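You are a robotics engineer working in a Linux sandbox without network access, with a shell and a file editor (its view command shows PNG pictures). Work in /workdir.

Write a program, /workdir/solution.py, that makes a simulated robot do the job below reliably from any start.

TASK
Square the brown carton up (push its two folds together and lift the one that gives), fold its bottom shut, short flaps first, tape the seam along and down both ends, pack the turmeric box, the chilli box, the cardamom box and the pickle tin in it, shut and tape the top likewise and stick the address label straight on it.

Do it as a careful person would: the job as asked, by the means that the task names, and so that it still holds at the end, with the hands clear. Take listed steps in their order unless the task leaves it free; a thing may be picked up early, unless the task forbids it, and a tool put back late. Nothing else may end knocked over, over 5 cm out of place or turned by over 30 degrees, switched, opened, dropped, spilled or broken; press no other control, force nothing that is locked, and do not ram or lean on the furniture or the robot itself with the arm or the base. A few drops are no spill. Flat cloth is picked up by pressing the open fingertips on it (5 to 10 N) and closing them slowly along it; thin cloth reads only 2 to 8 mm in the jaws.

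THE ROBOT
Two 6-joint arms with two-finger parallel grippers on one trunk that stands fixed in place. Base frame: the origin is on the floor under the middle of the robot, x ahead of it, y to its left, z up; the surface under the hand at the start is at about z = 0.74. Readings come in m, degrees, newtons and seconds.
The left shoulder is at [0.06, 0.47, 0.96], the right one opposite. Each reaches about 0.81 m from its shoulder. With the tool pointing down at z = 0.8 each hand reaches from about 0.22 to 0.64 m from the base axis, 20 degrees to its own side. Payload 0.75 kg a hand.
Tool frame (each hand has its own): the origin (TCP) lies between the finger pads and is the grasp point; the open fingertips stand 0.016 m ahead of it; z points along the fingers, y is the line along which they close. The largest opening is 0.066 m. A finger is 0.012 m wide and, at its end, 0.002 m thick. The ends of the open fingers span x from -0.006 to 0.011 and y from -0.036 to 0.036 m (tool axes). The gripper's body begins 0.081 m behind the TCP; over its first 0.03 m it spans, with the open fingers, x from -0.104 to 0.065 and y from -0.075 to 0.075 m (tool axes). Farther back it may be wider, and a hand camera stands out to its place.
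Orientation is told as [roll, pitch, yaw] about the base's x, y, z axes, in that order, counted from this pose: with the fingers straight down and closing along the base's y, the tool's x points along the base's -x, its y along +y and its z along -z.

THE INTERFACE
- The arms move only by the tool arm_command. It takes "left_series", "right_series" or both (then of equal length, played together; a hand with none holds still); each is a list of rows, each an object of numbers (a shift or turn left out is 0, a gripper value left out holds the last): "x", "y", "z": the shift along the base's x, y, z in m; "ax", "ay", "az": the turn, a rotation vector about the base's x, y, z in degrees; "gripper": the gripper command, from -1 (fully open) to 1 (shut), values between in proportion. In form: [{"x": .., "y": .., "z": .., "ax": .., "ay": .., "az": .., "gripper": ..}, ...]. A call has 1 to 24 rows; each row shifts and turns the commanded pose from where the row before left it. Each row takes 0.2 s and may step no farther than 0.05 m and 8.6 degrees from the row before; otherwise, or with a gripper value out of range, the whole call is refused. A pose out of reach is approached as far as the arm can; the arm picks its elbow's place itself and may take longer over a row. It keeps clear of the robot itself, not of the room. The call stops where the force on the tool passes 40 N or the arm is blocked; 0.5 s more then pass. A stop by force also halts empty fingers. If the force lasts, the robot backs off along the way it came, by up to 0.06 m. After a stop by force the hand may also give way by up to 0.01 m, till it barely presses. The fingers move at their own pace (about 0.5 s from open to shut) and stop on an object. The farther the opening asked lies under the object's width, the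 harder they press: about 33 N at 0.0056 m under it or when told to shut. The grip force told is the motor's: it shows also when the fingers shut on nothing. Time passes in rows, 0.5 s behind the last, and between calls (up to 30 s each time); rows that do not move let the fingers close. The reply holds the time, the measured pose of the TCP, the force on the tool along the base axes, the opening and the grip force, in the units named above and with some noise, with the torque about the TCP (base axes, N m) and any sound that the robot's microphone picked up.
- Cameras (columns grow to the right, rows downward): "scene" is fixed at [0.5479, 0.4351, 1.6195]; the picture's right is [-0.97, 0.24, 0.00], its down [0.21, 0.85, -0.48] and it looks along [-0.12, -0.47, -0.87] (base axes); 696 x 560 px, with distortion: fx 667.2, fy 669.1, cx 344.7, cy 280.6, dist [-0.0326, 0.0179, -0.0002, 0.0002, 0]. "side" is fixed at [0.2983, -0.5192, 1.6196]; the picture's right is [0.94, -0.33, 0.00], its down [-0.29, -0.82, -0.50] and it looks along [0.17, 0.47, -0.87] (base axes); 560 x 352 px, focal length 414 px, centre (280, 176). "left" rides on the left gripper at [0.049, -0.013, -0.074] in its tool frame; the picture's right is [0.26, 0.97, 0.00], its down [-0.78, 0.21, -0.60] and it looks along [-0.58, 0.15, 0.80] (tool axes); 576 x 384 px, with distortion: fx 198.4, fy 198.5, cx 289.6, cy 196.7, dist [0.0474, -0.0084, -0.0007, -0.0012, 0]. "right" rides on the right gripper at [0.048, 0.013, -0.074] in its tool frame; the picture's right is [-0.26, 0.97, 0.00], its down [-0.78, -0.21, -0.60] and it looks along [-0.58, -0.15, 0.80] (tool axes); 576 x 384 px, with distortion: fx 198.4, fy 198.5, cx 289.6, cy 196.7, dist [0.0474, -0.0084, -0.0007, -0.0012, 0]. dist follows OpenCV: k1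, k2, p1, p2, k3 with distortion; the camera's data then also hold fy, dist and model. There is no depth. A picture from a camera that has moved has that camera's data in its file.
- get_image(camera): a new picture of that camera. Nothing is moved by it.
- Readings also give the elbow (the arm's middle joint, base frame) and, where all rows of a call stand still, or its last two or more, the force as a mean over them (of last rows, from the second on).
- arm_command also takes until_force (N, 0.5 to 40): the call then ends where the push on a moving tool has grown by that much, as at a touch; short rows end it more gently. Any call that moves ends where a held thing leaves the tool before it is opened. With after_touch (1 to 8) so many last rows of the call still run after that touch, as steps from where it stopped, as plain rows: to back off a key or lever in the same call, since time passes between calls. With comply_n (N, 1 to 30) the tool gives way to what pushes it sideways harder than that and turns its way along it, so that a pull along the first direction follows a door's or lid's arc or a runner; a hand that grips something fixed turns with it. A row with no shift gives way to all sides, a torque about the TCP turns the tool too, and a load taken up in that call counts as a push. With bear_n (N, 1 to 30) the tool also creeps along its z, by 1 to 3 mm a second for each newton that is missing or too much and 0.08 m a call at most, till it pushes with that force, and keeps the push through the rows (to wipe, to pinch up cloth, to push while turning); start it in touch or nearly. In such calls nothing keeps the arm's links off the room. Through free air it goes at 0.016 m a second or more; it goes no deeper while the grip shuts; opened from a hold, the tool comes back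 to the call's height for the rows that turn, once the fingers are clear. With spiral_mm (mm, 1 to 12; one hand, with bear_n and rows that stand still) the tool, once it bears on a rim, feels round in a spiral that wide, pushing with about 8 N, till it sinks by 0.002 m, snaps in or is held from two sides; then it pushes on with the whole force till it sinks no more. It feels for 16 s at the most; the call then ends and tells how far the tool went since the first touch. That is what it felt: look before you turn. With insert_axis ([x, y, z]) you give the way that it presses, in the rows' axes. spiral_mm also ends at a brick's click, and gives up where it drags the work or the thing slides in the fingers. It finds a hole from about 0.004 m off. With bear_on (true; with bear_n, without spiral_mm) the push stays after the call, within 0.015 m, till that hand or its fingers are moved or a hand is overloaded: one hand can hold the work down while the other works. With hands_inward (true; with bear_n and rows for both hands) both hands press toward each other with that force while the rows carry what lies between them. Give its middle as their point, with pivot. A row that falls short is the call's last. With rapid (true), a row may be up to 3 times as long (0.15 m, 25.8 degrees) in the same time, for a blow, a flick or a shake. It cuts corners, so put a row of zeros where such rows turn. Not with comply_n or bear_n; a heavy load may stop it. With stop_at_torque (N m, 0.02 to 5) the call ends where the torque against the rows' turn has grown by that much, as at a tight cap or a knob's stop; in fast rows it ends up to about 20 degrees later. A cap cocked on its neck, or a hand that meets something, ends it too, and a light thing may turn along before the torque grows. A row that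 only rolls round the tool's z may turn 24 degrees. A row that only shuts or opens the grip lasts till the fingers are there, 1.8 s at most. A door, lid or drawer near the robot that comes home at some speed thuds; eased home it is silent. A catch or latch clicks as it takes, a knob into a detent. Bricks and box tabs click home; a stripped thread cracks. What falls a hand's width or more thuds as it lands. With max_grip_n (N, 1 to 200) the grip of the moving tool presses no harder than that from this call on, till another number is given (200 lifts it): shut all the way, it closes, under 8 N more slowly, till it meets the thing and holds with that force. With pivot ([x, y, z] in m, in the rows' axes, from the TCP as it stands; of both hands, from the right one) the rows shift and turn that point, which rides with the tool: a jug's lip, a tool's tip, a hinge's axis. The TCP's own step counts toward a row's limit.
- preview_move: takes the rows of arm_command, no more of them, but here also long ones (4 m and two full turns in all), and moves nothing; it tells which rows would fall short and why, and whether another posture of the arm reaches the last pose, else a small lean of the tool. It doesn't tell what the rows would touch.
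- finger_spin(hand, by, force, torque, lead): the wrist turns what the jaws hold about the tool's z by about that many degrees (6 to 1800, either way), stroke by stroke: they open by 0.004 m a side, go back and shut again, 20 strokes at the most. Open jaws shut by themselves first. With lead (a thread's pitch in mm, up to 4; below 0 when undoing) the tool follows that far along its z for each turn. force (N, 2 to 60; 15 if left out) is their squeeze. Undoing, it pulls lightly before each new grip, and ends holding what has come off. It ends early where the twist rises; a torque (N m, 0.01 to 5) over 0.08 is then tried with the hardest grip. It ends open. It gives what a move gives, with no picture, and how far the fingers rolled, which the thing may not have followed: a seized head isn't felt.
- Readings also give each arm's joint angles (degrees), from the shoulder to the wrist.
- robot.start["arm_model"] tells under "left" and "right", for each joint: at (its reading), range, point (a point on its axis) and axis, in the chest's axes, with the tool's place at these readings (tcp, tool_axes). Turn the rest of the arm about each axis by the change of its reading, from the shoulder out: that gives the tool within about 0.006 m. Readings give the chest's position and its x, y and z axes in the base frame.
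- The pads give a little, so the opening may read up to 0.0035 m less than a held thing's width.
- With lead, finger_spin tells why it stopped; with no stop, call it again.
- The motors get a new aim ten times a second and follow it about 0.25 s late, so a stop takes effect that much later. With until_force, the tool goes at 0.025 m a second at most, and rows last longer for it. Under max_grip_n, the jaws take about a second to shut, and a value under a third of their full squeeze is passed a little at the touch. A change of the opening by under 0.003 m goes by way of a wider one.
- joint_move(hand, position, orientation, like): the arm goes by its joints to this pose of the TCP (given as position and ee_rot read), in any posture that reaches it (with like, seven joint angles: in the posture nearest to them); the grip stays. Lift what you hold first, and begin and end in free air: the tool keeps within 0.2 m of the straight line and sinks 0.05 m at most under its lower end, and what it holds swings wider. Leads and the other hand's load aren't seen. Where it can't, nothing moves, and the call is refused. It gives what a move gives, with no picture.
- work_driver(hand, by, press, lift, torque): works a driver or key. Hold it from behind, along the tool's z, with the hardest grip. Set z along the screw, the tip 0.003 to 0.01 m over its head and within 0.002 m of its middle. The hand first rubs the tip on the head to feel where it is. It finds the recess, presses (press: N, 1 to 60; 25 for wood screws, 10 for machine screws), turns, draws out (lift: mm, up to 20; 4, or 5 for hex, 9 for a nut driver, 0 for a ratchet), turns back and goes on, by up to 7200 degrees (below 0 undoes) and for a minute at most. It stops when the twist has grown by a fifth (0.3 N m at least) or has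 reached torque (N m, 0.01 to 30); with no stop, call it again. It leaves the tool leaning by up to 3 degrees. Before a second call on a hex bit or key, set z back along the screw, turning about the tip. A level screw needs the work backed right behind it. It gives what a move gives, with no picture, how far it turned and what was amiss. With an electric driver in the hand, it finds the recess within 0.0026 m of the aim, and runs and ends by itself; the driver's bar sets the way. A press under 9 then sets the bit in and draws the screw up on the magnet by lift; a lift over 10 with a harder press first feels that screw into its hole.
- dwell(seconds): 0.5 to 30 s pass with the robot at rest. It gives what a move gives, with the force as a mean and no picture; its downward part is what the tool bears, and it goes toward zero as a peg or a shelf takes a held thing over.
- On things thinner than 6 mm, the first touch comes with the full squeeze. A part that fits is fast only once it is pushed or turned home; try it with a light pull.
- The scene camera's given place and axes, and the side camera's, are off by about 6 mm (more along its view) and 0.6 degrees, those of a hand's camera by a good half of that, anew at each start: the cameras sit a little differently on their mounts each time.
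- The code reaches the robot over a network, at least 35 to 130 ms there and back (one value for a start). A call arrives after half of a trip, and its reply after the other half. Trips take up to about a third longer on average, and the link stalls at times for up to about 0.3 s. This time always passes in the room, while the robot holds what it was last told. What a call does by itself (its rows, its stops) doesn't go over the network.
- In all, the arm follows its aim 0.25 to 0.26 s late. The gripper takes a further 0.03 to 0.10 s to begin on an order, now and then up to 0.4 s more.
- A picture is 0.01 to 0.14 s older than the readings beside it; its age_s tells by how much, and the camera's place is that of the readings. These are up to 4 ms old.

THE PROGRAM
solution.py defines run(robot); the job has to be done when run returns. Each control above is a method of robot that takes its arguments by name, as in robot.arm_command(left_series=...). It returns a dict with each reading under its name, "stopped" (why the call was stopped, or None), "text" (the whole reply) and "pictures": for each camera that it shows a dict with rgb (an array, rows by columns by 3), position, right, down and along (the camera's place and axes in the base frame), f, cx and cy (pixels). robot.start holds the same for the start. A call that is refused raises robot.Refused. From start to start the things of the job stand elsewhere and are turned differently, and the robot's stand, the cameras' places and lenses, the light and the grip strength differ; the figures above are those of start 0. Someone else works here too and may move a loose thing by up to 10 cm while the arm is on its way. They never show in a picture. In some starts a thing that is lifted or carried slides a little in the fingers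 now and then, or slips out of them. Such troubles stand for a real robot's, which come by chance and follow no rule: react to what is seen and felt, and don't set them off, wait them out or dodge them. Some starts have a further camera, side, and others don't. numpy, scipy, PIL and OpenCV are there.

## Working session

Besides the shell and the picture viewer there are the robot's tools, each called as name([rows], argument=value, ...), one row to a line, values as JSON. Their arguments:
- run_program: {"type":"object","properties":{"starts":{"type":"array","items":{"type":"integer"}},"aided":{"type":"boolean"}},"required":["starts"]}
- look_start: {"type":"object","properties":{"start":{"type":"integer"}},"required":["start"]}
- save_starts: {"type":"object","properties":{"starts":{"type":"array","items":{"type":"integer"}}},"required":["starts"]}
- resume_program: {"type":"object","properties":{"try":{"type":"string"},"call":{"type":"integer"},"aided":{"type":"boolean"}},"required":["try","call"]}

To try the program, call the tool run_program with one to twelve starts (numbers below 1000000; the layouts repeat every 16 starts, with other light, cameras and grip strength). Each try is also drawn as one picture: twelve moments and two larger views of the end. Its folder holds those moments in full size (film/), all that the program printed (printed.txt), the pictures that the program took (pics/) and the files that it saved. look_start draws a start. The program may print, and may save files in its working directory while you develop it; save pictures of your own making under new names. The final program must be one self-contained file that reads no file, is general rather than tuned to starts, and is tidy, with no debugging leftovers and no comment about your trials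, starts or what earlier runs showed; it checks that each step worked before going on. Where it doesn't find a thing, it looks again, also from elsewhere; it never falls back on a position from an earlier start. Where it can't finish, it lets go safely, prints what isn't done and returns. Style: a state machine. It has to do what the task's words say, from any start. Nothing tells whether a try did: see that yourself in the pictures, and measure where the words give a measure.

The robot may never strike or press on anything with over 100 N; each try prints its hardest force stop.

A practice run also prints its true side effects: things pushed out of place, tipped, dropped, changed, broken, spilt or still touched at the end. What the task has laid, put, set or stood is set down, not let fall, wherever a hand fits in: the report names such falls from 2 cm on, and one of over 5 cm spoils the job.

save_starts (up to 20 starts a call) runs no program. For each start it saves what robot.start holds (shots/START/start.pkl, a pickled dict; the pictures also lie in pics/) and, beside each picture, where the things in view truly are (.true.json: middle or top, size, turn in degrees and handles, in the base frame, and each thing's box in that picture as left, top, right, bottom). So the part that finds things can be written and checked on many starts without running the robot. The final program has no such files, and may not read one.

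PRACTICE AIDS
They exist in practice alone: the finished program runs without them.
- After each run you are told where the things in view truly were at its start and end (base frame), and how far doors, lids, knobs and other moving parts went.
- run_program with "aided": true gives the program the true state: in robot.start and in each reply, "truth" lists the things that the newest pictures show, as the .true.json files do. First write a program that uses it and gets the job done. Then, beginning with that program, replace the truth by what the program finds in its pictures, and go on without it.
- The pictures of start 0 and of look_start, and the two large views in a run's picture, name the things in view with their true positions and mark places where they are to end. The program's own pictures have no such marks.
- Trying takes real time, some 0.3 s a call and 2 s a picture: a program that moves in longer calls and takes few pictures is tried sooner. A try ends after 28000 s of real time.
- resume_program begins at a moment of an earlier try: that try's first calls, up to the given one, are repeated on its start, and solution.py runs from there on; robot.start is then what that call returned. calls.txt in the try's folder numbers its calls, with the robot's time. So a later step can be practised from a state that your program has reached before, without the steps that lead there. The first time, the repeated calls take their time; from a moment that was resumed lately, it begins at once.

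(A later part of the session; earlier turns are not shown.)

run_program(starts=[144,140,141,142,143,145,146,147,148,149,150,151])

```text
start 144: the program ran to its end; ended at 946 s after 651 calls; force stops 0; side effects: none; picture: runs/083_start144/film.png
truly, at the start (base frame, m): brown carton middle [0.446, -0.085, 0.742], turned -90.0 degrees; turmeric box middle [0.313, 0.108, 0.757], turned -90.0 degrees; brown carton inside top [0.401, -0.085, 0.828], turned -90.0 degrees; chilli box middle [0.371, 0.229, 0.757], turned -142.0 degrees; cardamom box middle [0.453, 0.101, 0.755], turned 70.0 degrees; pickle tin middle [0.473, 0.26, 0.761], turned 174.0 degrees; address label middle [0.566, 0.165, 0.815], turned -90.0 degrees; brown carton left bottom flap middle [0.356, -0.05, 0.749], turned to 0.0 degrees (shut 90.0, open 0.0); brown carton front bottom flap middle [0.352, -0.085, 0.742], turned to 0.0 degrees (shut 90.0, open 0.0); brown carton left wall middle [0.446, -0.05, 0.749], turned to 2.0 degrees (shut 90.0, open 0.0); brown carton back bottom flap middle [0.352, -0.255, 0.752], turned to 0.0 degrees (shut 90.0, open 0.0); brown carton back wall middle [0.446, -0.255, 0.752], turned to 178.0 degrees (shut 90.0, open 0.0); brown carton right bottom flap middle [0.356, -0.29, 0.745], turned to -0.0 degrees (shut 90.0, open 0.0); brown carton left top flap middle [0.536, -0.05, 0.749], turned to 0.0 degrees (shut 90.0, open 0.0); brown carton front top flap middle [0.54, -0.085, 0.742], turned to 0.0 degrees (shut 90.0, open 0.0); brown carton right wall middle [0.446, -0.29, 0.745], turned to 2.0 degrees (shut 90.0, open 0.0)
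truly, at the end (base frame, m): brown carton middle [0.503, -0.101, 0.792], turned -64.0 degrees; address label middle [0.391, -0.161, 0.845], turned -154.0 degrees; brown carton right top flap middle [0.459, -0.213, 0.838], turned to 90.9 degrees (shut 90.0, open 0.0); red tape gun middle [0.449, -0.501, 0.769], turned 6.0 degrees; brown carton back top flap middle [0.388, -0.162, 0.843], turned to 90.2 degrees (shut 90.0, open 0.0)
truly, parts that move: brown carton left bottom flap turns from 90 (shut) to 0 (open) degrees: 0 at the start, 0 to 94 on the way, 89.7 at the end; brown carton front bottom flap turns from 90 (shut) to 0 (open) degrees: 0 at the start, -0.4 to 90.3 on the way, 90 at the end; brown carton left wall turns from 90 (shut) to 0 (open) degrees: 2 at the start, 2 to 135 on the way, 88.1 at the end; brown carton back bottom flap turns from 90 (shut) to 0 (open) degrees: 0 at the start, 0 to 90.3 on the way, 90.1 at the end; brown carton back wall turns from 90 (shut) to 0 (open) degrees: 178 at the start, 45 to 178 on the way, 91.9 at the end; brown carton right bottom flap turns from 90 (shut) to 0 (open) degrees: -0 at the start, -0 to 172 on the way, 89.7 at the end; brown carton left top flap turns from 90 (shut) to 0 (open) degrees: 0 at the start, 0 to 94.6 on the way, 89.9 at the end; brown carton front top flap turns from 90 (shut) to 0 (open) degrees: 0 at the start, 0 to 90.3 on the way, 90.2 at the end
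The job is done.

start 140: the program ran to its end; ended at 1039 s after 712 calls; force stops 0; side effects: none; picture: runs/083_start140/film.png
truly, at the start (base frame, m): brown carton middle [0.446, -0.235, 0.742], turned -90.0 degrees; turmeric box middle [0.336, -0.058, 0.757], turned -23.0 degrees; brown carton inside top [0.401, -0.235, 0.828], turned -90.0 degrees; chilli box middle [0.376, 0.054, 0.757], turned -87.0 degrees; cardamom box middle [0.472, -0.069, 0.755], turned 82.0 degrees; pickle tin middle [0.397, 0.166, 0.761], turned 62.0 degrees; address label middle [0.566, 0.015, 0.815], turned -90.0 degrees; brown carton back wall middle [0.446, -0.405, 0.752], turned to 178.0 degrees (shut 90.0, open 0.0); brown carton back top flap middle [0.54, -0.405, 0.752], turned to 0.0 degrees (shut 90.0, open 0.0); brown carton back bottom flap middle [0.352, -0.405, 0.752], turned to 0.0 degrees (shut 90.0, open 0.0); brown carton front top flap middle [0.54, -0.235, 0.742], turned to 0.0 degrees (shut 90.0, open 0.0); brown carton left wall middle [0.446, -0.2, 0.749], turned to 2.0 degrees (shut 90.0, open 0.0); brown carton left top flap middle [0.536, -0.2, 0.749], turned to 0.0 degrees (shut 90.0, open 0.0); brown carton front bottom flap middle [0.352, -0.235, 0.742], turned to 0.0 degrees (shut 90.0, open 0.0); brown carton left bottom flap middle [0.356, -0.2, 0.749], turned to 0.0 degrees (shut 90.0, open 0.0); label feeder middle [0.592, 0.015, 0.777], turned -90.0 degrees
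truly, at the end (base frame, m): brown carton middle [0.512, -0.1, 0.792], turned -63.0 degrees; address label middle [0.394, -0.145, 0.845], turned -154.0 degrees; brown carton right top flap middle [0.471, -0.214, 0.838], turned to 91.2 degrees (shut 90.0, open 0.0); brown carton back top flap middle [0.399, -0.166, 0.843], turned to 90.1 degrees (shut 90.0, open 0.0)
truly, parts that move: brown carton back wall turns from 90 (shut) to 0 (open) degrees: 178 at the start, 45 to 178 on the way, 92.3 at the end; brown carton back top flap turns from 90 (shut) to 0 (open) degrees: 0 at the start, -1.2 to 90.3 on the way, 90.1 at the end; brown carton back bottom flap turns from 90 (shut) to 0 (open) degrees: 0 at the start, 0 to 90.3 on the way, 90 at the end; brown carton front top flap turns from 90 (shut) to 0 (open) degrees: 0 at the start, 0 to 90.3 on the way, 90.2 at the end; brown carton left wall turns from 90 (shut) to 0 (open) degrees: 2 at the start, 2 to 135 on the way, 87.7 at the end; brown carton left top flap turns from 90 (shut) to 0 (open) degrees: 0 at the start, 0 to 94.2 on the way, 90 at the end; brown carton front bottom flap turns from 90 (shut) to 0 (open) degrees: 0 at the start, -0.2 to 90.3 on the way, 90 at the end; brown carton left bottom flap turns from 90 (shut) to 0 (open) degrees: 0 at the start, 0 to 94.2 on the way, 89.7 at the end
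The job is done.

start 141: the program ran to its end; ended at 954 s after 675 calls; force stops 0; side effects: none; picture: runs/083_start141/film.png
truly, at the start (base frame, m): brown carton middle [0.462, -0.131, 0.742], turned -91.0 degrees; turmeric box middle [0.346, 0.12, 0.757], turned 4.0 degrees; brown carton inside top [0.418, -0.131, 0.828], turned -91.0 degrees; chilli box middle [0.375, 0.249, 0.757], turned 23.0 degrees; cardamom box middle [0.474, 0.049, 0.755], turned -159.0 degrees; pickle tin middle [0.548, 0.3, 0.761], turned 117.0 degrees; address label middle [0.582, 0.139, 0.815], turned -82.0 degrees; brown carton left bottom flap middle [0.373, -0.095, 0.749], turned to 0.0 degrees (shut 90.0, open 0.0); brown carton front bottom flap middle [0.368, -0.13, 0.742], turned to 0.0 degrees (shut 90.0, open 0.0); brown carton left wall middle [0.463, -0.096, 0.749], turned to 2.0 degrees (shut 90.0, open 0.0); label feeder middle [0.607, 0.143, 0.777], turned -82.0 degrees; brown carton back bottom flap middle [0.366, -0.3, 0.752], turned to 0.0 degrees (shut 90.0, open 0.0); brown carton left top flap middle [0.553, -0.097, 0.749], turned to 0.0 degrees (shut 90.0, open 0.0); brown carton front top flap middle [0.556, -0.132, 0.742], turned to 0.0 degrees (shut 90.0, open 0.0); brown carton back wall middle [0.46, -0.301, 0.752], turned to 178.0 degrees (shut 90.0, open 0.0); brown carton right bottom flap middle [0.369, -0.335, 0.745], turned to -0.0 degrees (shut 90.0, open 0.0)
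truly, at the end (base frame, m): brown carton middle [0.509, -0.101, 0.792], turned -64.0 degrees; address label middle [0.395, -0.161, 0.845], turned -154.0 degrees; brown carton right top flap middle [0.466, -0.213, 0.838], turned to 91.3 degrees (shut 90.0, open 0.0); brown carton back top flap middle [0.394, -0.163, 0.843], turned to 90.2 degrees (shut 90.0, open 0.0)
truly, parts that move: brown carton left bottom flap turns from 90 (shut) to 0 (open) degrees: 0 at the start, 0 to 94.2 on the way, 89.7 at the end; brown carton front bottom flap turns from 90 (shut) to 0 (open) degrees: 0 at the start, -0.1 to 90.3 on the way, 90 at the end; brown carton left wall turns from 90 (shut) to 0 (open) degrees: 2 at the start, 2 to 135 on the way, 88.1 at the end; brown carton back bottom flap turns from 90 (shut) to 0 (open) degrees: 0 at the start, 0 to 90.3 on the way, 90.1 at the end; brown carton left top flap turns from 90 (shut) to 0 (open) degrees: 0 at the start, 0 to 94.2 on the way, 90 at the end; brown carton front top flap turns from 90 (shut) to 0 (open) degrees: 0 at the start, 0 to 90.3 on the way, 90.2 at the end; brown carton back wall turns from 90 (shut) to 0 (open) degrees: 178 at the start, 45 to 178 on the way, 91.9 at the end; brown carton right bottom flap turns from 90 (shut) to 0 (open) degrees: -0 at the start, -0 to 172 on the way, 89.7 at the end
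The job is done.

start 142: the program ran to its end; ended at 960 s after 690 calls; force stops 0; side effects: none; picture: runs/083_start142/film.png
truly, at the start (base frame, m): brown carton middle [0.449, -0.202, 0.742], turned -75.0 degrees; turmeric box middle [0.373, 0.025, 0.757], turned 98.0 degrees; brown carton inside top [0.406, -0.213, 0.828], turned -75.0 degrees; chilli box middle [0.344, 0.161, 0.757], turned -138.0 degrees; cardamom box middle [0.48, 0.088, 0.755], turned -82.0 degrees; pickle tin middle [0.521, 0.216, 0.761], turned -166.0 degrees; address label middle [0.621, 0.057, 0.815], turned -119.0 degrees; brown carton left bottom flap middle [0.353, -0.191, 0.749], turned to 0.0 degrees (shut 90.0, open 0.0); brown carton front bottom flap middle [0.359, -0.226, 0.742], turned to 0.0 degrees (shut 90.0, open 0.0); brown carton left wall middle [0.44, -0.168, 0.749], turned to 2.0 degrees (shut 90.0, open 0.0); brown carton back bottom flap middle [0.403, -0.39, 0.752], turned to 0.0 degrees (shut 90.0, open 0.0); brown carton left top flap middle [0.527, -0.144, 0.749], turned to 0.0 degrees (shut 90.0, open 0.0); brown carton front top flap middle [0.54, -0.177, 0.742], turned to 0.0 degrees (shut 90.0, open 0.0); brown carton back wall middle [0.494, -0.366, 0.752], turned to 178.0 degrees (shut 90.0, open 0.0); label feeder middle [0.643, 0.044, 0.777], turned -119.0 degrees; brown carton right bottom flap middle [0.416, -0.423, 0.745], turned to -0.0 degrees (shut 90.0, open 0.0)
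truly, at the end (base frame, m): brown carton middle [0.51, -0.1, 0.792], turned -65.0 degrees; address label middle [0.399, -0.155, 0.845], turned -152.0 degrees; brown carton right top flap middle [0.465, -0.212, 0.836], turned to 94.7 degrees (shut 90.0, open 0.0); brown carton back top flap middle [0.395, -0.162, 0.843], turned to 90.2 degrees (shut 90.0, open 0.0)
truly, parts that move: brown carton left bottom flap turns from 90 (shut) to 0 (open) degrees: 0 at the start, 0 to 94.7 on the way, 89.7 at the end; brown carton front bottom flap turns from 90 (shut) to 0 (open) degrees: 0 at the start, -0.2 to 90.3 on the way, 90.1 at the end; brown carton left wall turns from 90 (shut) to 0 (open) degrees: 2 at the start, 2 to 135 on the way, 87.7 at the end; brown carton back bottom flap turns from 90 (shut) to 0 (open) degrees: 0 at the start, 0 to 90.3 on the way, 90 at the end; brown carton left top flap turns from 90 (shut) to 0 (open) degrees: 0 at the start, 0 to 94.3 on the way, 89.9 at the end; brown carton front top flap turns from 90 (shut) to 0 (open) degrees: 0 at the start, 0 to 90.3 on the way, 90.2 at the end; brown carton back wall turns from 90 (shut) to 0 (open) degrees: 178 at the start, 45 to 178 on the way, 92.3 at the end; brown carton right bottom flap turns from 90 (shut) to 0 (open) degrees: -0 at the start, -0 to 172 on the way, 89.7 at the end
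The job is done.

start 143: the program ran to its end; ended at 993 s after 673 calls; force stops 0; side effects: none; picture: runs/083_start143/film.png
truly, at the start (base frame, m): brown carton middle [0.403, -0.124, 0.742], turned -78.0 degrees; turmeric box middle [0.382, 0.075, 0.757], turned 25.0 degrees; brown carton inside top [0.359, -0.133, 0.828], turned -78.0 degrees; chilli box middle [0.39, 0.241, 0.757], turned -168.0 degrees; cardamom box middle [0.561, 0.114, 0.755], turned 73.0 degrees; pickle tin middle [0.496, 0.277, 0.761], turned -88.0 degrees; address label middle [0.593, 0.254, 0.815], turned -94.0 degrees; brown carton left bottom flap middle [0.308, -0.108, 0.749], turned to 0.0 degrees (shut 90.0, open 0.0); brown carton left wall middle [0.396, -0.09, 0.749], turned to 2.0 degrees (shut 90.0, open 0.0); brown carton front bottom flap middle [0.311, -0.143, 0.742], turned to 0.0 degrees (shut 90.0, open 0.0); brown carton left top flap middle [0.484, -0.072, 0.749], turned to 0.0 degrees (shut 90.0, open 0.0); brown carton front top flap middle [0.495, -0.106, 0.742], turned to 0.0 degrees (shut 90.0, open 0.0); brown carton back bottom flap middle [0.345, -0.31, 0.752], turned to 0.0 degrees (shut 90.0, open 0.0); brown carton back wall middle [0.437, -0.291, 0.752], turned to 178.0 degrees (shut 90.0, open 0.0); brown carton right bottom flap middle [0.356, -0.343, 0.745], turned to -0.0 degrees (shut 90.0, open 0.0); brown carton right wall middle [0.444, -0.325, 0.745], turned to 2.0 degrees (shut 90.0, open 0.0)
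truly, at the end (base frame, m): brown carton middle [0.517, -0.1, 0.792], turned -64.0 degrees; address label middle [0.401, -0.163, 0.845], turned -154.0 degrees; brown carton right top flap middle [0.474, -0.212, 0.838], turned to 91.1 degrees (shut 90.0, open 0.0); brown carton back top flap middle [0.403, -0.163, 0.843], turned to 90.2 degrees (shut 90.0, open 0.0)
truly, parts that move: brown carton left bottom flap turns from 90 (shut) to 0 (open) degrees: 0 at the start, 0 to 94.3 on the way, 89.7 at the end; brown carton left wall turns from 90 (shut) to 0 (open) degrees: 2 at the start, 2 to 135 on the way, 88.1 at the end; brown carton front bottom flap turns from 90 (shut) to 0 (open) degrees: 0 at the start, 0 to 90.3 on the way, 90 at the end; brown carton left top flap turns from 90 (shut) to 0 (open) degrees: 0 at the start, -0.2 to 94.2 on the way, 89.9 at the end; brown carton front top flap turns from 90 (shut) to 0 (open) degrees: 0 at the start, -0.8 to 90.3 on the way, 90.2 at the end; brown carton back bottom flap turns from 90 (shut) to 0 (open) degrees: 0 at the start, 0 to 90.3 on the way, 90 at the end; brown carton back wall turns from 90 (shut) to 0 (open) degrees: 178 at the start, 45 to 178 on the way, 91.9 at the end; brown carton right bottom flap turns from 90 (shut) to 0 (open) degrees: -0 at the start, -0 to 172 on the way, 89.7 at the end
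Trouble in pack: the pickle tin is not in sight.
The job is done.

start 145: the program ran to its end; ended at 1208 s after 810 calls; force stops 0; side effects: none; picture: runs/083_start145/film.png
truly, at the start (base frame, m): brown carton middle [0.46, -0.231, 0.742], turned -92.0 degrees; turmeric box middle [0.382, 0.225, 0.757], turned -31.0 degrees; brown carton inside top [0.415, -0.229, 0.828], turned -92.0 degrees; chilli box middle [0.388, 0.072, 0.757], turned 30.0 degrees; cardamom box middle [0.539, 0.222, 0.755], turned 149.0 degrees; pickle tin middle [0.383, -0.047, 0.761], turned 126.0 degrees; address label middle [0.578, 0.038, 0.815], turned -89.0 degrees; brown carton left bottom flap middle [0.371, -0.192, 0.749], turned to 0.0 degrees (shut 90.0, open 0.0); brown carton front bottom flap middle [0.366, -0.227, 0.742], turned to 0.0 degrees (shut 90.0, open 0.0); brown carton left wall middle [0.461, -0.196, 0.749], turned to 2.0 degrees (shut 90.0, open 0.0); label feeder middle [0.604, 0.039, 0.777], turned -89.0 degrees; brown carton back bottom flap middle [0.359, -0.397, 0.752], turned to 0.0 degrees (shut 90.0, open 0.0); brown carton left top flap middle [0.551, -0.199, 0.749], turned to 0.0 degrees (shut 90.0, open 0.0); brown carton front top flap middle [0.554, -0.235, 0.742], turned to 0.0 degrees (shut 90.0, open 0.0); brown carton back wall middle [0.453, -0.401, 0.752], turned to 178.0 degrees (shut 90.0, open 0.0); brown carton right bottom flap middle [0.362, -0.432, 0.745], turned to -0.0 degrees (shut 90.0, open 0.0)
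truly, at the end (base frame, m): brown carton middle [0.511, -0.11, 0.792], turned -63.0 degrees; address label middle [0.393, -0.169, 0.845], turned -155.0 degrees; brown carton right top flap middle [0.468, -0.22, 0.838], turned to 91.1 degrees (shut 90.0, open 0.0); brown carton back top flap middle [0.394, -0.169, 0.843], turned to 90.2 degrees (shut 90.0, open 0.0)
truly, parts that move: brown carton left bottom flap turns from 90 (shut) to 0 (open) degrees: 0 at the start, 0 to 94.2 on the way, 89.7 at the end; brown carton front bottom flap turns from 90 (shut) to 0 (open) degrees: 0 at the start, -0.5 to 90.3 on the way, 90.1 at the end; brown carton left wall turns from 90 (shut) to 0 (open) degrees: 2 at the start, 2 to 135 on the way, 89.6 at the end; brown carton back bottom flap turns from 90 (shut) to 0 (open) degrees: 0 at the start, -0.2 to 90.3 on the way, 90 at the end; brown carton left top flap turns from 90 (shut) to 0 (open) degrees: 0 at the start, 0 to 94.6 on the way, 90 at the end; brown carton front top flap turns from 90 (shut) to 0 (open) degrees: 0 at the start, -1 to 90.3 on the way, 90.2 at the end; brown carton back wall turns from 90 (shut) to 0 (open) degrees: 178 at the start, 45 to 178 on the way, 90.4 at the end; brown carton right bottom flap turns from 90 (shut) to 0 (open) degrees: -0 at the start, -0 to 172 on the way, 89.7 at the end
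Trouble in tape: the right arm was stopped on its way.
Trouble in pack: a move was stopped.
The job is done.

start 146: the program ran to its end; ended at 1103 s after 751 calls; force stops 0; side effects: none; picture: runs/083_start146/film.png
truly, at the start (base frame, m): brown carton middle [0.496, -0.185, 0.742], turned -90.0 degrees; turmeric box middle [0.35, -0.007, 0.757], turned 166.0 degrees; brown carton inside top [0.451, -0.185, 0.828], turned -90.0 degrees; chilli box middle [0.399, 0.149, 0.757], turned -157.0 degrees; cardamom box middle [0.501, 0.02, 0.755], turned -80.0 degrees; pickle tin middle [0.51, 0.212, 0.761], turned 25.0 degrees; address label middle [0.616, 0.065, 0.815], turned -90.0 degrees; brown carton front bottom flap middle [0.402, -0.185, 0.742], turned to 0.0 degrees (shut 90.0, open 0.0); brown carton left bottom flap middle [0.406, -0.15, 0.749], turned to 0.0 degrees (shut 90.0, open 0.0); brown carton left wall middle [0.496, -0.15, 0.749], turned to 2.0 degrees (shut 90.0, open 0.0); brown carton back bottom flap middle [0.402, -0.355, 0.752], turned to 0.0 degrees (shut 90.0, open 0.0); brown carton back wall middle [0.496, -0.355, 0.752], turned to 178.0 degrees (shut 90.0, open 0.0); brown carton left top flap middle [0.586, -0.15, 0.749], turned to 0.0 degrees (shut 90.0, open 0.0); brown carton front top flap middle [0.59, -0.185, 0.742], turned to 0.0 degrees (shut 90.0, open 0.0); brown carton back top flap middle [0.59, -0.355, 0.752], turned to 0.0 degrees (shut 90.0, open 0.0)
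truly, at the end (base frame, m): brown carton middle [0.51, -0.105, 0.792], turned -64.0 degrees; address label middle [0.393, -0.153, 0.845], turned -154.0 degrees; brown carton right top flap middle [0.467, -0.216, 0.838], turned to 91.2 degrees (shut 90.0, open 0.0); brown carton back top flap middle [0.395, -0.167, 0.843], turned to 90.2 degrees (shut 90.0, open 0.0)
truly, parts that move: brown carton front bottom flap turns from 90 (shut) to 0 (open) degrees: 0 at the start, 0 to 90.3 on the way, 90 at the end; brown carton left bottom flap turns from 90 (shut) to 0 (open) degrees: 0 at the start, 0 to 95 on the way, 89.7 at the end; brown carton left wall turns from 90 (shut) to 0 (open) degrees: 2 at the start, 2 to 135 on the way, 88.5 at the end; brown carton back bottom flap turns from 90 (shut) to 0 (open) degrees: 0 at the start, -0.7 to 90.3 on the way, 90 at the end; brown carton back wall turns from 90 (shut) to 0 (open) degrees: 178 at the start, 45 to 178 on the way, 91.5 at the end; brown carton left top flap turns from 90 (shut) to 0 (open) degrees: 0 at the start, 0 to 94.4 on the way, 89.9 at the end; brown carton front top flap turns from 90 (shut) to 0 (open) degrees: 0 at the start, -1.3 to 90.3 on the way, 90.2 at the end; brown carton back top flap turns from 90 (shut) to 0 (open) degrees: 0 at the start, -0.2 to 90.3 on the way, 90.2 at the end
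Trouble in pack: a move was stopped.
Trouble in pack: a move was stopped.
The job is done.

start 147: the program ran to its end; ended at 1000 s after 691 calls; force stops 0; side effects: none; picture: runs/083_start147/film.png
truly, at the start (base frame, m): brown carton middle [0.509, -0.006, 0.742], turned -89.0 degrees; turmeric box middle [0.318, 0.113, 0.757], turned -31.0 degrees; brown carton inside top [0.464, -0.007, 0.828], turned -89.0 degrees; chilli box middle [0.377, 0.315, 0.757], turned -90.0 degrees; cardamom box middle [0.412, 0.184, 0.755], turned -91.0 degrees; pickle tin middle [0.616, 0.351, 0.761], turned -14.0 degrees; address label middle [0.539, 0.225, 0.815], turned -91.0 degrees; brown carton back bottom flap middle [0.417, -0.177, 0.752], turned to 0.0 degrees (shut 90.0, open 0.0); brown carton front bottom flap middle [0.415, -0.007, 0.742], turned to 0.0 degrees (shut 90.0, open 0.0); brown carton left bottom flap middle [0.419, 0.028, 0.749], turned to 0.0 degrees (shut 90.0, open 0.0); label feeder middle [0.565, 0.225, 0.777], turned -91.0 degrees; brown carton right bottom flap middle [0.421, -0.212, 0.745], turned to -0.0 degrees (shut 90.0, open 0.0); brown carton back wall middle [0.511, -0.176, 0.752], turned to 178.0 degrees (shut 90.0, open 0.0); brown carton left wall middle [0.509, 0.029, 0.749], turned to 2.0 degrees (shut 90.0, open 0.0); brown carton right wall middle [0.511, -0.212, 0.745], turned to 2.0 degrees (shut 90.0, open 0.0); brown carton back top flap middle [0.604, -0.176, 0.752], turned to 0.0 degrees (shut 90.0, open 0.0)
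truly, at the end (base frame, m): brown carton middle [0.512, -0.105, 0.792], turned -63.0 degrees; address label middle [0.394, -0.163, 0.845], turned -154.0 degrees; brown carton right top flap middle [0.471, -0.217, 0.837], turned to 92.7 degrees (shut 90.0, open 0.0); brown carton back top flap middle [0.397, -0.167, 0.843], turned to 90.1 degrees (shut 90.0, open 0.0)
truly, parts that move: brown carton back bottom flap turns from 90 (shut) to 0 (open) degrees: 0 at the start, -0.8 to 90.3 on the way, 90 at the end; brown carton front bottom flap turns from 90 (shut) to 0 (open) degrees: 0 at the start, -0.6 to 90.3 on the way, 90 at the end; brown carton left bottom flap turns from 90 (shut) to 0 (open) degrees: 0 at the start, 0 to 94.6 on the way, 89.7 at the end; brown carton right bottom flap turns from 90 (shut) to 0 (open) degrees: -0 at the start, -0 to 172 on the way, 89.7 at the end; brown carton back wall turns from 90 (shut) to 0 (open) degrees: 178 at the start, 45 to 178 on the way, 91.2 at the end; brown carton left wall turns from 90 (shut) to 0 (open) degrees: 2 at the start, 2 to 135 on the way, 88.8 at the end; brown carton right wall turns from 90 (shut) to 0 (open) degrees: 2 at the start, 2 to 135 on the way, 88.8 at the end; brown carton back top flap turns from 90 (shut) to 0 (open) degrees: 0 at the start, -1 to 90.3 on the way, 90.1 at the end
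The job is done.

start 148: the program ran to its end; ended at 1076 s after 752 calls; force stops 0; side effects: none; picture: runs/083_start148/film.png
truly, at the start (base frame, m): brown carton middle [0.514, -0.186, 0.742], turned -94.0 degrees; turmeric box middle [0.446, 0.02, 0.757], turned -6.0 degrees; brown carton inside top [0.47, -0.183, 0.828], turned -94.0 degrees; chilli box middle [0.437, 0.157, 0.757], turned 25.0 degrees; cardamom box middle [0.547, 0.028, 0.755], turned -98.0 degrees; pickle tin middle [0.507, 0.292, 0.761], turned -64.0 degrees; address label middle [0.657, 0.147, 0.815], turned -63.0 degrees; brown carton left bottom flap middle [0.427, -0.145, 0.749], turned to 0.0 degrees (shut 90.0, open 0.0); brown carton front bottom flap middle [0.421, -0.18, 0.742], turned to 0.0 degrees (shut 90.0, open 0.0); brown carton back bottom flap middle [0.41, -0.349, 0.752], turned to 0.0 degrees (shut 90.0, open 0.0); brown carton left wall middle [0.517, -0.151, 0.749], turned to 2.0 degrees (shut 90.0, open 0.0); brown carton right bottom flap middle [0.412, -0.385, 0.745], turned to -0.0 degrees (shut 90.0, open 0.0); brown carton back wall middle [0.504, -0.355, 0.752], turned to 178.0 degrees (shut 90.0, open 0.0); brown carton right wall middle [0.501, -0.391, 0.745], turned to 2.0 degrees (shut 90.0, open 0.0); brown carton left top flap middle [0.606, -0.156, 0.749], turned to 0.0 degrees (shut 90.0, open 0.0); brown carton front top flap middle [0.608, -0.192, 0.742], turned to 0.0 degrees (shut 90.0, open 0.0)
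truly, at the end (base frame, m): brown carton middle [0.516, -0.105, 0.792], turned -63.0 degrees; address label middle [0.397, -0.164, 0.845], turned -156.0 degrees; brown carton right top flap middle [0.474, -0.216, 0.838], turned to 91.6 degrees (shut 90.0, open 0.0); brown carton back top flap middle [0.401, -0.166, 0.843], turned to 90.1 degrees (shut 90.0, open 0.0)
truly, parts that move: brown carton left bottom flap turns from 90 (shut) to 0 (open) degrees: 0 at the start, 0 to 94.6 on the way, 89.7 at the end; brown carton front bottom flap turns from 90 (shut) to 0 (open) degrees: 0 at the start, -0.1 to 90.3 on the way, 90 at the end; brown carton back bottom flap turns from 90 (shut) to 0 (open) degrees: 0 at the start, -0.3 to 90.3 on the way, 90 at the end; brown carton left wall turns from 90 (shut) to 0 (open) degrees: 2 at the start, 2 to 135 on the way, 89.1 at the end; brown carton right bottom flap turns from 90 (shut) to 0 (open) degrees: -0 at the start, -0 to 172 on the way, 89.8 at the end; brown carton back wall turns from 90 (shut) to 0 (open) degrees: 178 at the start, 45 to 178 on the way, 90.9 at the end; brown carton right wall turns from 90 (shut) to 0 (open) degrees: 2 at the start, 2 to 135 on the way, 89.1 at the end; brown carton left top flap turns from 90 (shut) to 0 (open) degrees: 0 at the start, 0 to 94.5 on the way, 89.9 at the end
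The job is done.

start 149: the program ran to its end; ended at 1026 s after 738 calls; force stops 0; side effects: none; picture: runs/083_start149/film.png
truly, at the start (base frame, m): brown carton middle [0.531, -0.216, 0.742], turned -98.0 degrees; turmeric box middle [0.413, -0.015, 0.757], turned 93.0 degrees; brown carton inside top [0.487, -0.21, 0.828], turned -98.0 degrees; chilli box middle [0.358, 0.141, 0.757], turned -142.0 degrees; cardamom box middle [0.497, 0.106, 0.755], turned 18.0 degrees; pickle tin middle [0.574, 0.2, 0.761], turned 134.0 degrees; address label middle [0.616, 0.065, 0.815], turned -90.0 degrees; brown carton left bottom flap middle [0.447, -0.169, 0.749], turned to 0.0 degrees (shut 90.0, open 0.0); brown carton front bottom flap middle [0.438, -0.203, 0.742], turned to 0.0 degrees (shut 90.0, open 0.0); brown carton left wall middle [0.536, -0.181, 0.749], turned to 2.0 degrees (shut 90.0, open 0.0); brown carton back bottom flap middle [0.415, -0.371, 0.752], turned to 0.0 degrees (shut 90.0, open 0.0); brown carton back wall middle [0.508, -0.384, 0.752], turned to 178.0 degrees (shut 90.0, open 0.0); brown carton left top flap middle [0.625, -0.194, 0.749], turned to 0.0 degrees (shut 90.0, open 0.0); brown carton front top flap middle [0.624, -0.229, 0.742], turned to 0.0 degrees (shut 90.0, open 0.0)
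truly, at the end (base frame, m): brown carton middle [0.511, -0.101, 0.792], turned -64.0 degrees; address label middle [0.396, -0.164, 0.845], turned -155.0 degrees; brown carton right top flap middle [0.468, -0.213, 0.836], turned to 94.4 degrees (shut 90.0, open 0.0); brown carton back top flap middle [0.396, -0.164, 0.843], turned to 90.2 degrees (shut 90.0, open 0.0)
truly, parts that move: brown carton left bottom flap turns from 90 (shut) to 0 (open) degrees: 0 at the start, 0 to 94.7 on the way, 89.7 at the end; brown carton front bottom flap turns from 90 (shut) to 0 (open) degrees: 0 at the start, -0.5 to 90.3 on the way, 90 at the end; brown carton left wall turns from 90 (shut) to 0 (open) degrees: 2 at the start, 2 to 135 on the way, 88 at the end; brown carton back bottom flap turns from 90 (shut) to 0 (open) degrees: 0 at the start, -0.7 to 90.3 on the way, 90 at the end; brown carton back wall turns from 90 (shut) to 0 (open) degrees: 178 at the start, 45 to 178 on the way, 92 at the end; brown carton left top flap turns from 90 (shut) to 0 (open) degrees: 0 at the start, 0 to 94.5 on the way, 89.9 at the end; brown carton front top flap turns from 90 (shut) to 0 (open) degrees: 0 at the start, 0 to 90.3 on the way, 90.2 at the end; brown carton back top flap turns from 90 (shut) to 0 (open) degrees: 0 at the start, -0.1 to 90.3 on the way, 90.2 at the end
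Trouble in shut: a move was stopped.
The job is done.

start 150: the program ran to its end; ended at 1000 s after 710 calls; force stops 0; side effects: none; picture: runs/083_start150/film.png
truly, at the start (base frame, m): brown carton middle [0.46, -0.081, 0.742], turned -83.0 degrees; turmeric box middle [0.381, 0.138, 0.757], turned 131.0 degrees; brown carton inside top [0.415, -0.086, 0.828], turned -83.0 degrees; chilli box middle [0.406, 0.3, 0.757], turned 102.0 degrees; cardamom box middle [0.531, 0.131, 0.755], turned 35.0 degrees; pickle tin middle [0.507, 0.305, 0.761], turned -106.0 degrees; address label middle [0.602, 0.286, 0.815], turned -79.0 degrees; brown carton left bottom flap middle [0.366, -0.057, 0.749], turned to 0.0 degrees (shut 90.0, open 0.0); brown carton front bottom flap middle [0.367, -0.093, 0.742], turned to 0.0 degrees (shut 90.0, open 0.0); brown carton left wall middle [0.455, -0.046, 0.749], turned to 2.0 degrees (shut 90.0, open 0.0); brown carton back bottom flap middle [0.389, -0.261, 0.752], turned to 0.0 degrees (shut 90.0, open 0.0); brown carton back wall middle [0.482, -0.249, 0.752], turned to 178.0 degrees (shut 90.0, open 0.0); brown carton left top flap middle [0.544, -0.034, 0.749], turned to 0.0 degrees (shut 90.0, open 0.0); brown carton right bottom flap middle [0.397, -0.296, 0.745], turned to -0.0 degrees (shut 90.0, open 0.0); brown carton front top flap middle [0.553, -0.068, 0.742], turned to 0.0 degrees (shut 90.0, open 0.0); brown carton right wall middle [0.486, -0.284, 0.745], turned to 2.0 degrees (shut 90.0, open 0.0)
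truly, at the end (base frame, m): brown carton middle [0.517, -0.108, 0.792], turned -66.0 degrees; address label middle [0.4, -0.165, 0.845], turned -156.0 degrees; brown carton right top flap middle [0.471, -0.22, 0.836], turned to 94.5 degrees (shut 90.0, open 0.0); brown carton back top flap middle [0.401, -0.168, 0.843], turned to 90.1 degrees (shut 90.0, open 0.0)
truly, parts that move: brown carton left bottom flap turns from 90 (shut) to 0 (open) degrees: 0 at the start, 0 to 94.5 on the way, 89.7 at the end; brown carton front bottom flap turns from 90 (shut) to 0 (open) degrees: 0 at the start, 0 to 90.3 on the way, 90 at the end; brown carton left wall turns from 90 (shut) to 0 (open) degrees: 2 at the start, 2 to 135 on the way, 87.7 at the end; brown carton back bottom flap turns from 90 (shut) to 0 (open) degrees: 0 at the start, -1.4 to 90.3 on the way, 90 at the end; brown carton back wall turns from 90 (shut) to 0 (open) degrees: 178 at the start, 45 to 178 on the way, 92.3 at the end; brown carton left top flap turns from 90 (shut) to 0 (open) degrees: 0 at the start, 0 to 94.5 on the way, 89.9 at the end; brown carton right bottom flap turns from 90 (shut) to 0 (open) degrees: -0 at the start, -0 to 172 on the way, 89.7 at the end; brown carton front top flap turns from 90 (shut) to 0 (open) degrees: 0 at the start, -0.5 to 90.3 on the way, 90.2 at the end
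Trouble in pack: the pickle tin is not in sight.
The job is done.

start 151: the program ran to its end; ended at 1069 s after 719 calls; force stops 0; side effects: none; picture: runs/083_start151/film.png
truly, at the start (base frame, m): brown carton middle [0.501, -0.207, 0.742], turned -101.0 degrees; turmeric box middle [0.395, 0.243, 0.757], turned 103.0 degrees; brown carton inside top [0.457, -0.198, 0.828], turned -101.0 degrees; chilli box middle [0.371, 0.132, 0.757], turned 26.0 degrees; cardamom box middle [0.398, 0.026, 0.755], turned -151.0 degrees; pickle tin middle [0.555, -0.014, 0.761], turned -155.0 degrees; address label middle [0.576, 0.165, 0.815], turned -108.0 degrees; brown carton left bottom flap middle [0.42, -0.155, 0.749], turned to 0.0 degrees (shut 90.0, open 0.0); brown carton front bottom flap middle [0.409, -0.188, 0.742], turned to 0.0 degrees (shut 90.0, open 0.0); brown carton left wall middle [0.508, -0.173, 0.749], turned to 2.0 degrees (shut 90.0, open 0.0); brown carton back bottom flap middle [0.375, -0.355, 0.752], turned to 0.0 degrees (shut 90.0, open 0.0); brown carton left top flap middle [0.596, -0.19, 0.749], turned to 0.0 degrees (shut 90.0, open 0.0); brown carton back wall middle [0.467, -0.374, 0.752], turned to 178.0 degrees (shut 90.0, open 0.0); brown carton front top flap middle [0.593, -0.226, 0.742], turned to 0.0 degrees (shut 90.0, open 0.0); brown carton back top flap middle [0.559, -0.392, 0.752], turned to 0.0 degrees (shut 90.0, open 0.0); label feeder middle [0.601, 0.157, 0.777], turned -108.0 degrees
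truly, at the end (base frame, m): brown carton middle [0.514, -0.11, 0.792], turned -63.0 degrees; address label middle [0.397, -0.171, 0.845], turned -152.0 degrees; brown carton right top flap middle [0.472, -0.222, 0.838], turned to 91.1 degrees (shut 90.0, open 0.0); brown carton back top flap middle [0.4, -0.173, 0.843], turned to 90.1 degrees (shut 90.0, open 0.0)
truly, parts that move: brown carton left bottom flap turns from 90 (shut) to 0 (open) degrees: 0 at the start, 0 to 94.7 on the way, 89.7 at the end; brown carton front bottom flap turns from 90 (shut) to 0 (open) degrees: 0 at the start, 0 to 90.3 on the way, 90 at the end; brown carton left wall turns from 90 (shut) to 0 (open) degrees: 2 at the start, 2 to 135 on the way, 88.4 at the end; brown carton back bottom flap turns from 90 (shut) to 0 (open) degrees: 0 at the start, 0 to 90.3 on the way, 90.1 at the end; brown carton left top flap turns from 90 (shut) to 0 (open) degrees: 0 at the start, 0 to 94.7 on the way, 89.9 at the end; brown carton back wall turns from 90 (shut) to 0 (open) degrees: 178 at the start, 45 to 178 on the way, 91.6 at the end; brown carton front top flap turns from 90 (shut) to 0 (open) degrees: 0 at the start, -0.6 to 90.3 on the way, 90.2 at the end; brown carton back top flap turns from 90 (shut) to 0 (open) degrees: 0 at the start, -0.8 to 90.3 on the way, 90.1 at the end
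The job is done.
```

```bash
cd /workdir && cat dev/f2.py && timeout 120 python3 dev/f2.py 083; ls runs/083_start144 runs/083_start144/film; cmp solution.py bak/solution_083.py && echo same
```

```text
"""f2.py RUN : end views (bottom L/R, top L/R), packed carton and last film picture of clean runs -> v/a.png, v/b.png"""
import sys,glob,json,numpy as np
from PIL import Image,ImageDraw
runs=sorted(sum([glob.glob('/workdir/runs/%s*'%a) for a in sys.argv[1:]],[]))
rows=[]
for d in runs:
    P=[]
    for f in sorted(glob.glob(d+'/pics/*_left.json')):
        n=int(f.split('/')[-1].split('_')[0]); g='%s/pics/%03d_right.json'%(d,n+1)
        try: P.append((n,json.load(open(f)),json.load(open(g))))
        except OSError: pass
    ends=[(n,l['position'][2]) for n,l,r in P if abs(l['position'][2]-r['position'][2])<.03 and .36<np.linalg.norm(np.subtract(l['position'],r['position']))<.56
          and l['along'][1]<-.5 and r['along'][1]>.5 and l['along'][2]<-.15 and r['along'][2]<-.15 and r['position'][0]-l['position'][0]>.1]
    b=[n for n,z in ends if .99<z<1.06][-1:]; t=[n for n,z in ends if z<.98][-1:]
    ims=[]
    for s in (b,t):
        for k,h in ((0,'left'),(1,'right')):
            ims.append(Image.open('%s/pics/%03d_%s.png'%(d,s[0]+k,h)).convert('RGB').rotate(180).crop((90,120,490,384)).resize((250,165)) if s else Image.new('RGB',(250,165)))
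    last=sorted(glob.glob(d+'/pics/*_right.png'))[-1]
    ims.append(Image.open(last).convert('RGB').rotate(180).crop((90,120,490,384)).resize((250,165)))
    row=Image.new('RGB',(1250,165))
    for i,im in enumerate(ims): row.paste(im,(i*250,0))
    ImageDraw.Draw(row).text((2,2),d.split('start')[1],fill='cyan'); rows.append(row)
for name,part in (('a',rows[:6]),('b',rows[6:])):
    if part:
        W=Image.new('RGB',(1250,165*len(part)))
        for i,r in enumerate(part): W.paste(r,(0,165*i))
        W.save('/workdir/v/%s.png'%name)
runs/083_start144:
calls.txt
film
film.png
pics
printed.txt
solution.py

runs/083_start144/film:
00_0s.png
01_85s.png
02_186s.png
03_291s.png
04_406s.png
05_537s.png
06_676s.png
07_750s.png
08_783s.png
09_820s.png
10_906s.png
11_946s.png
same
```

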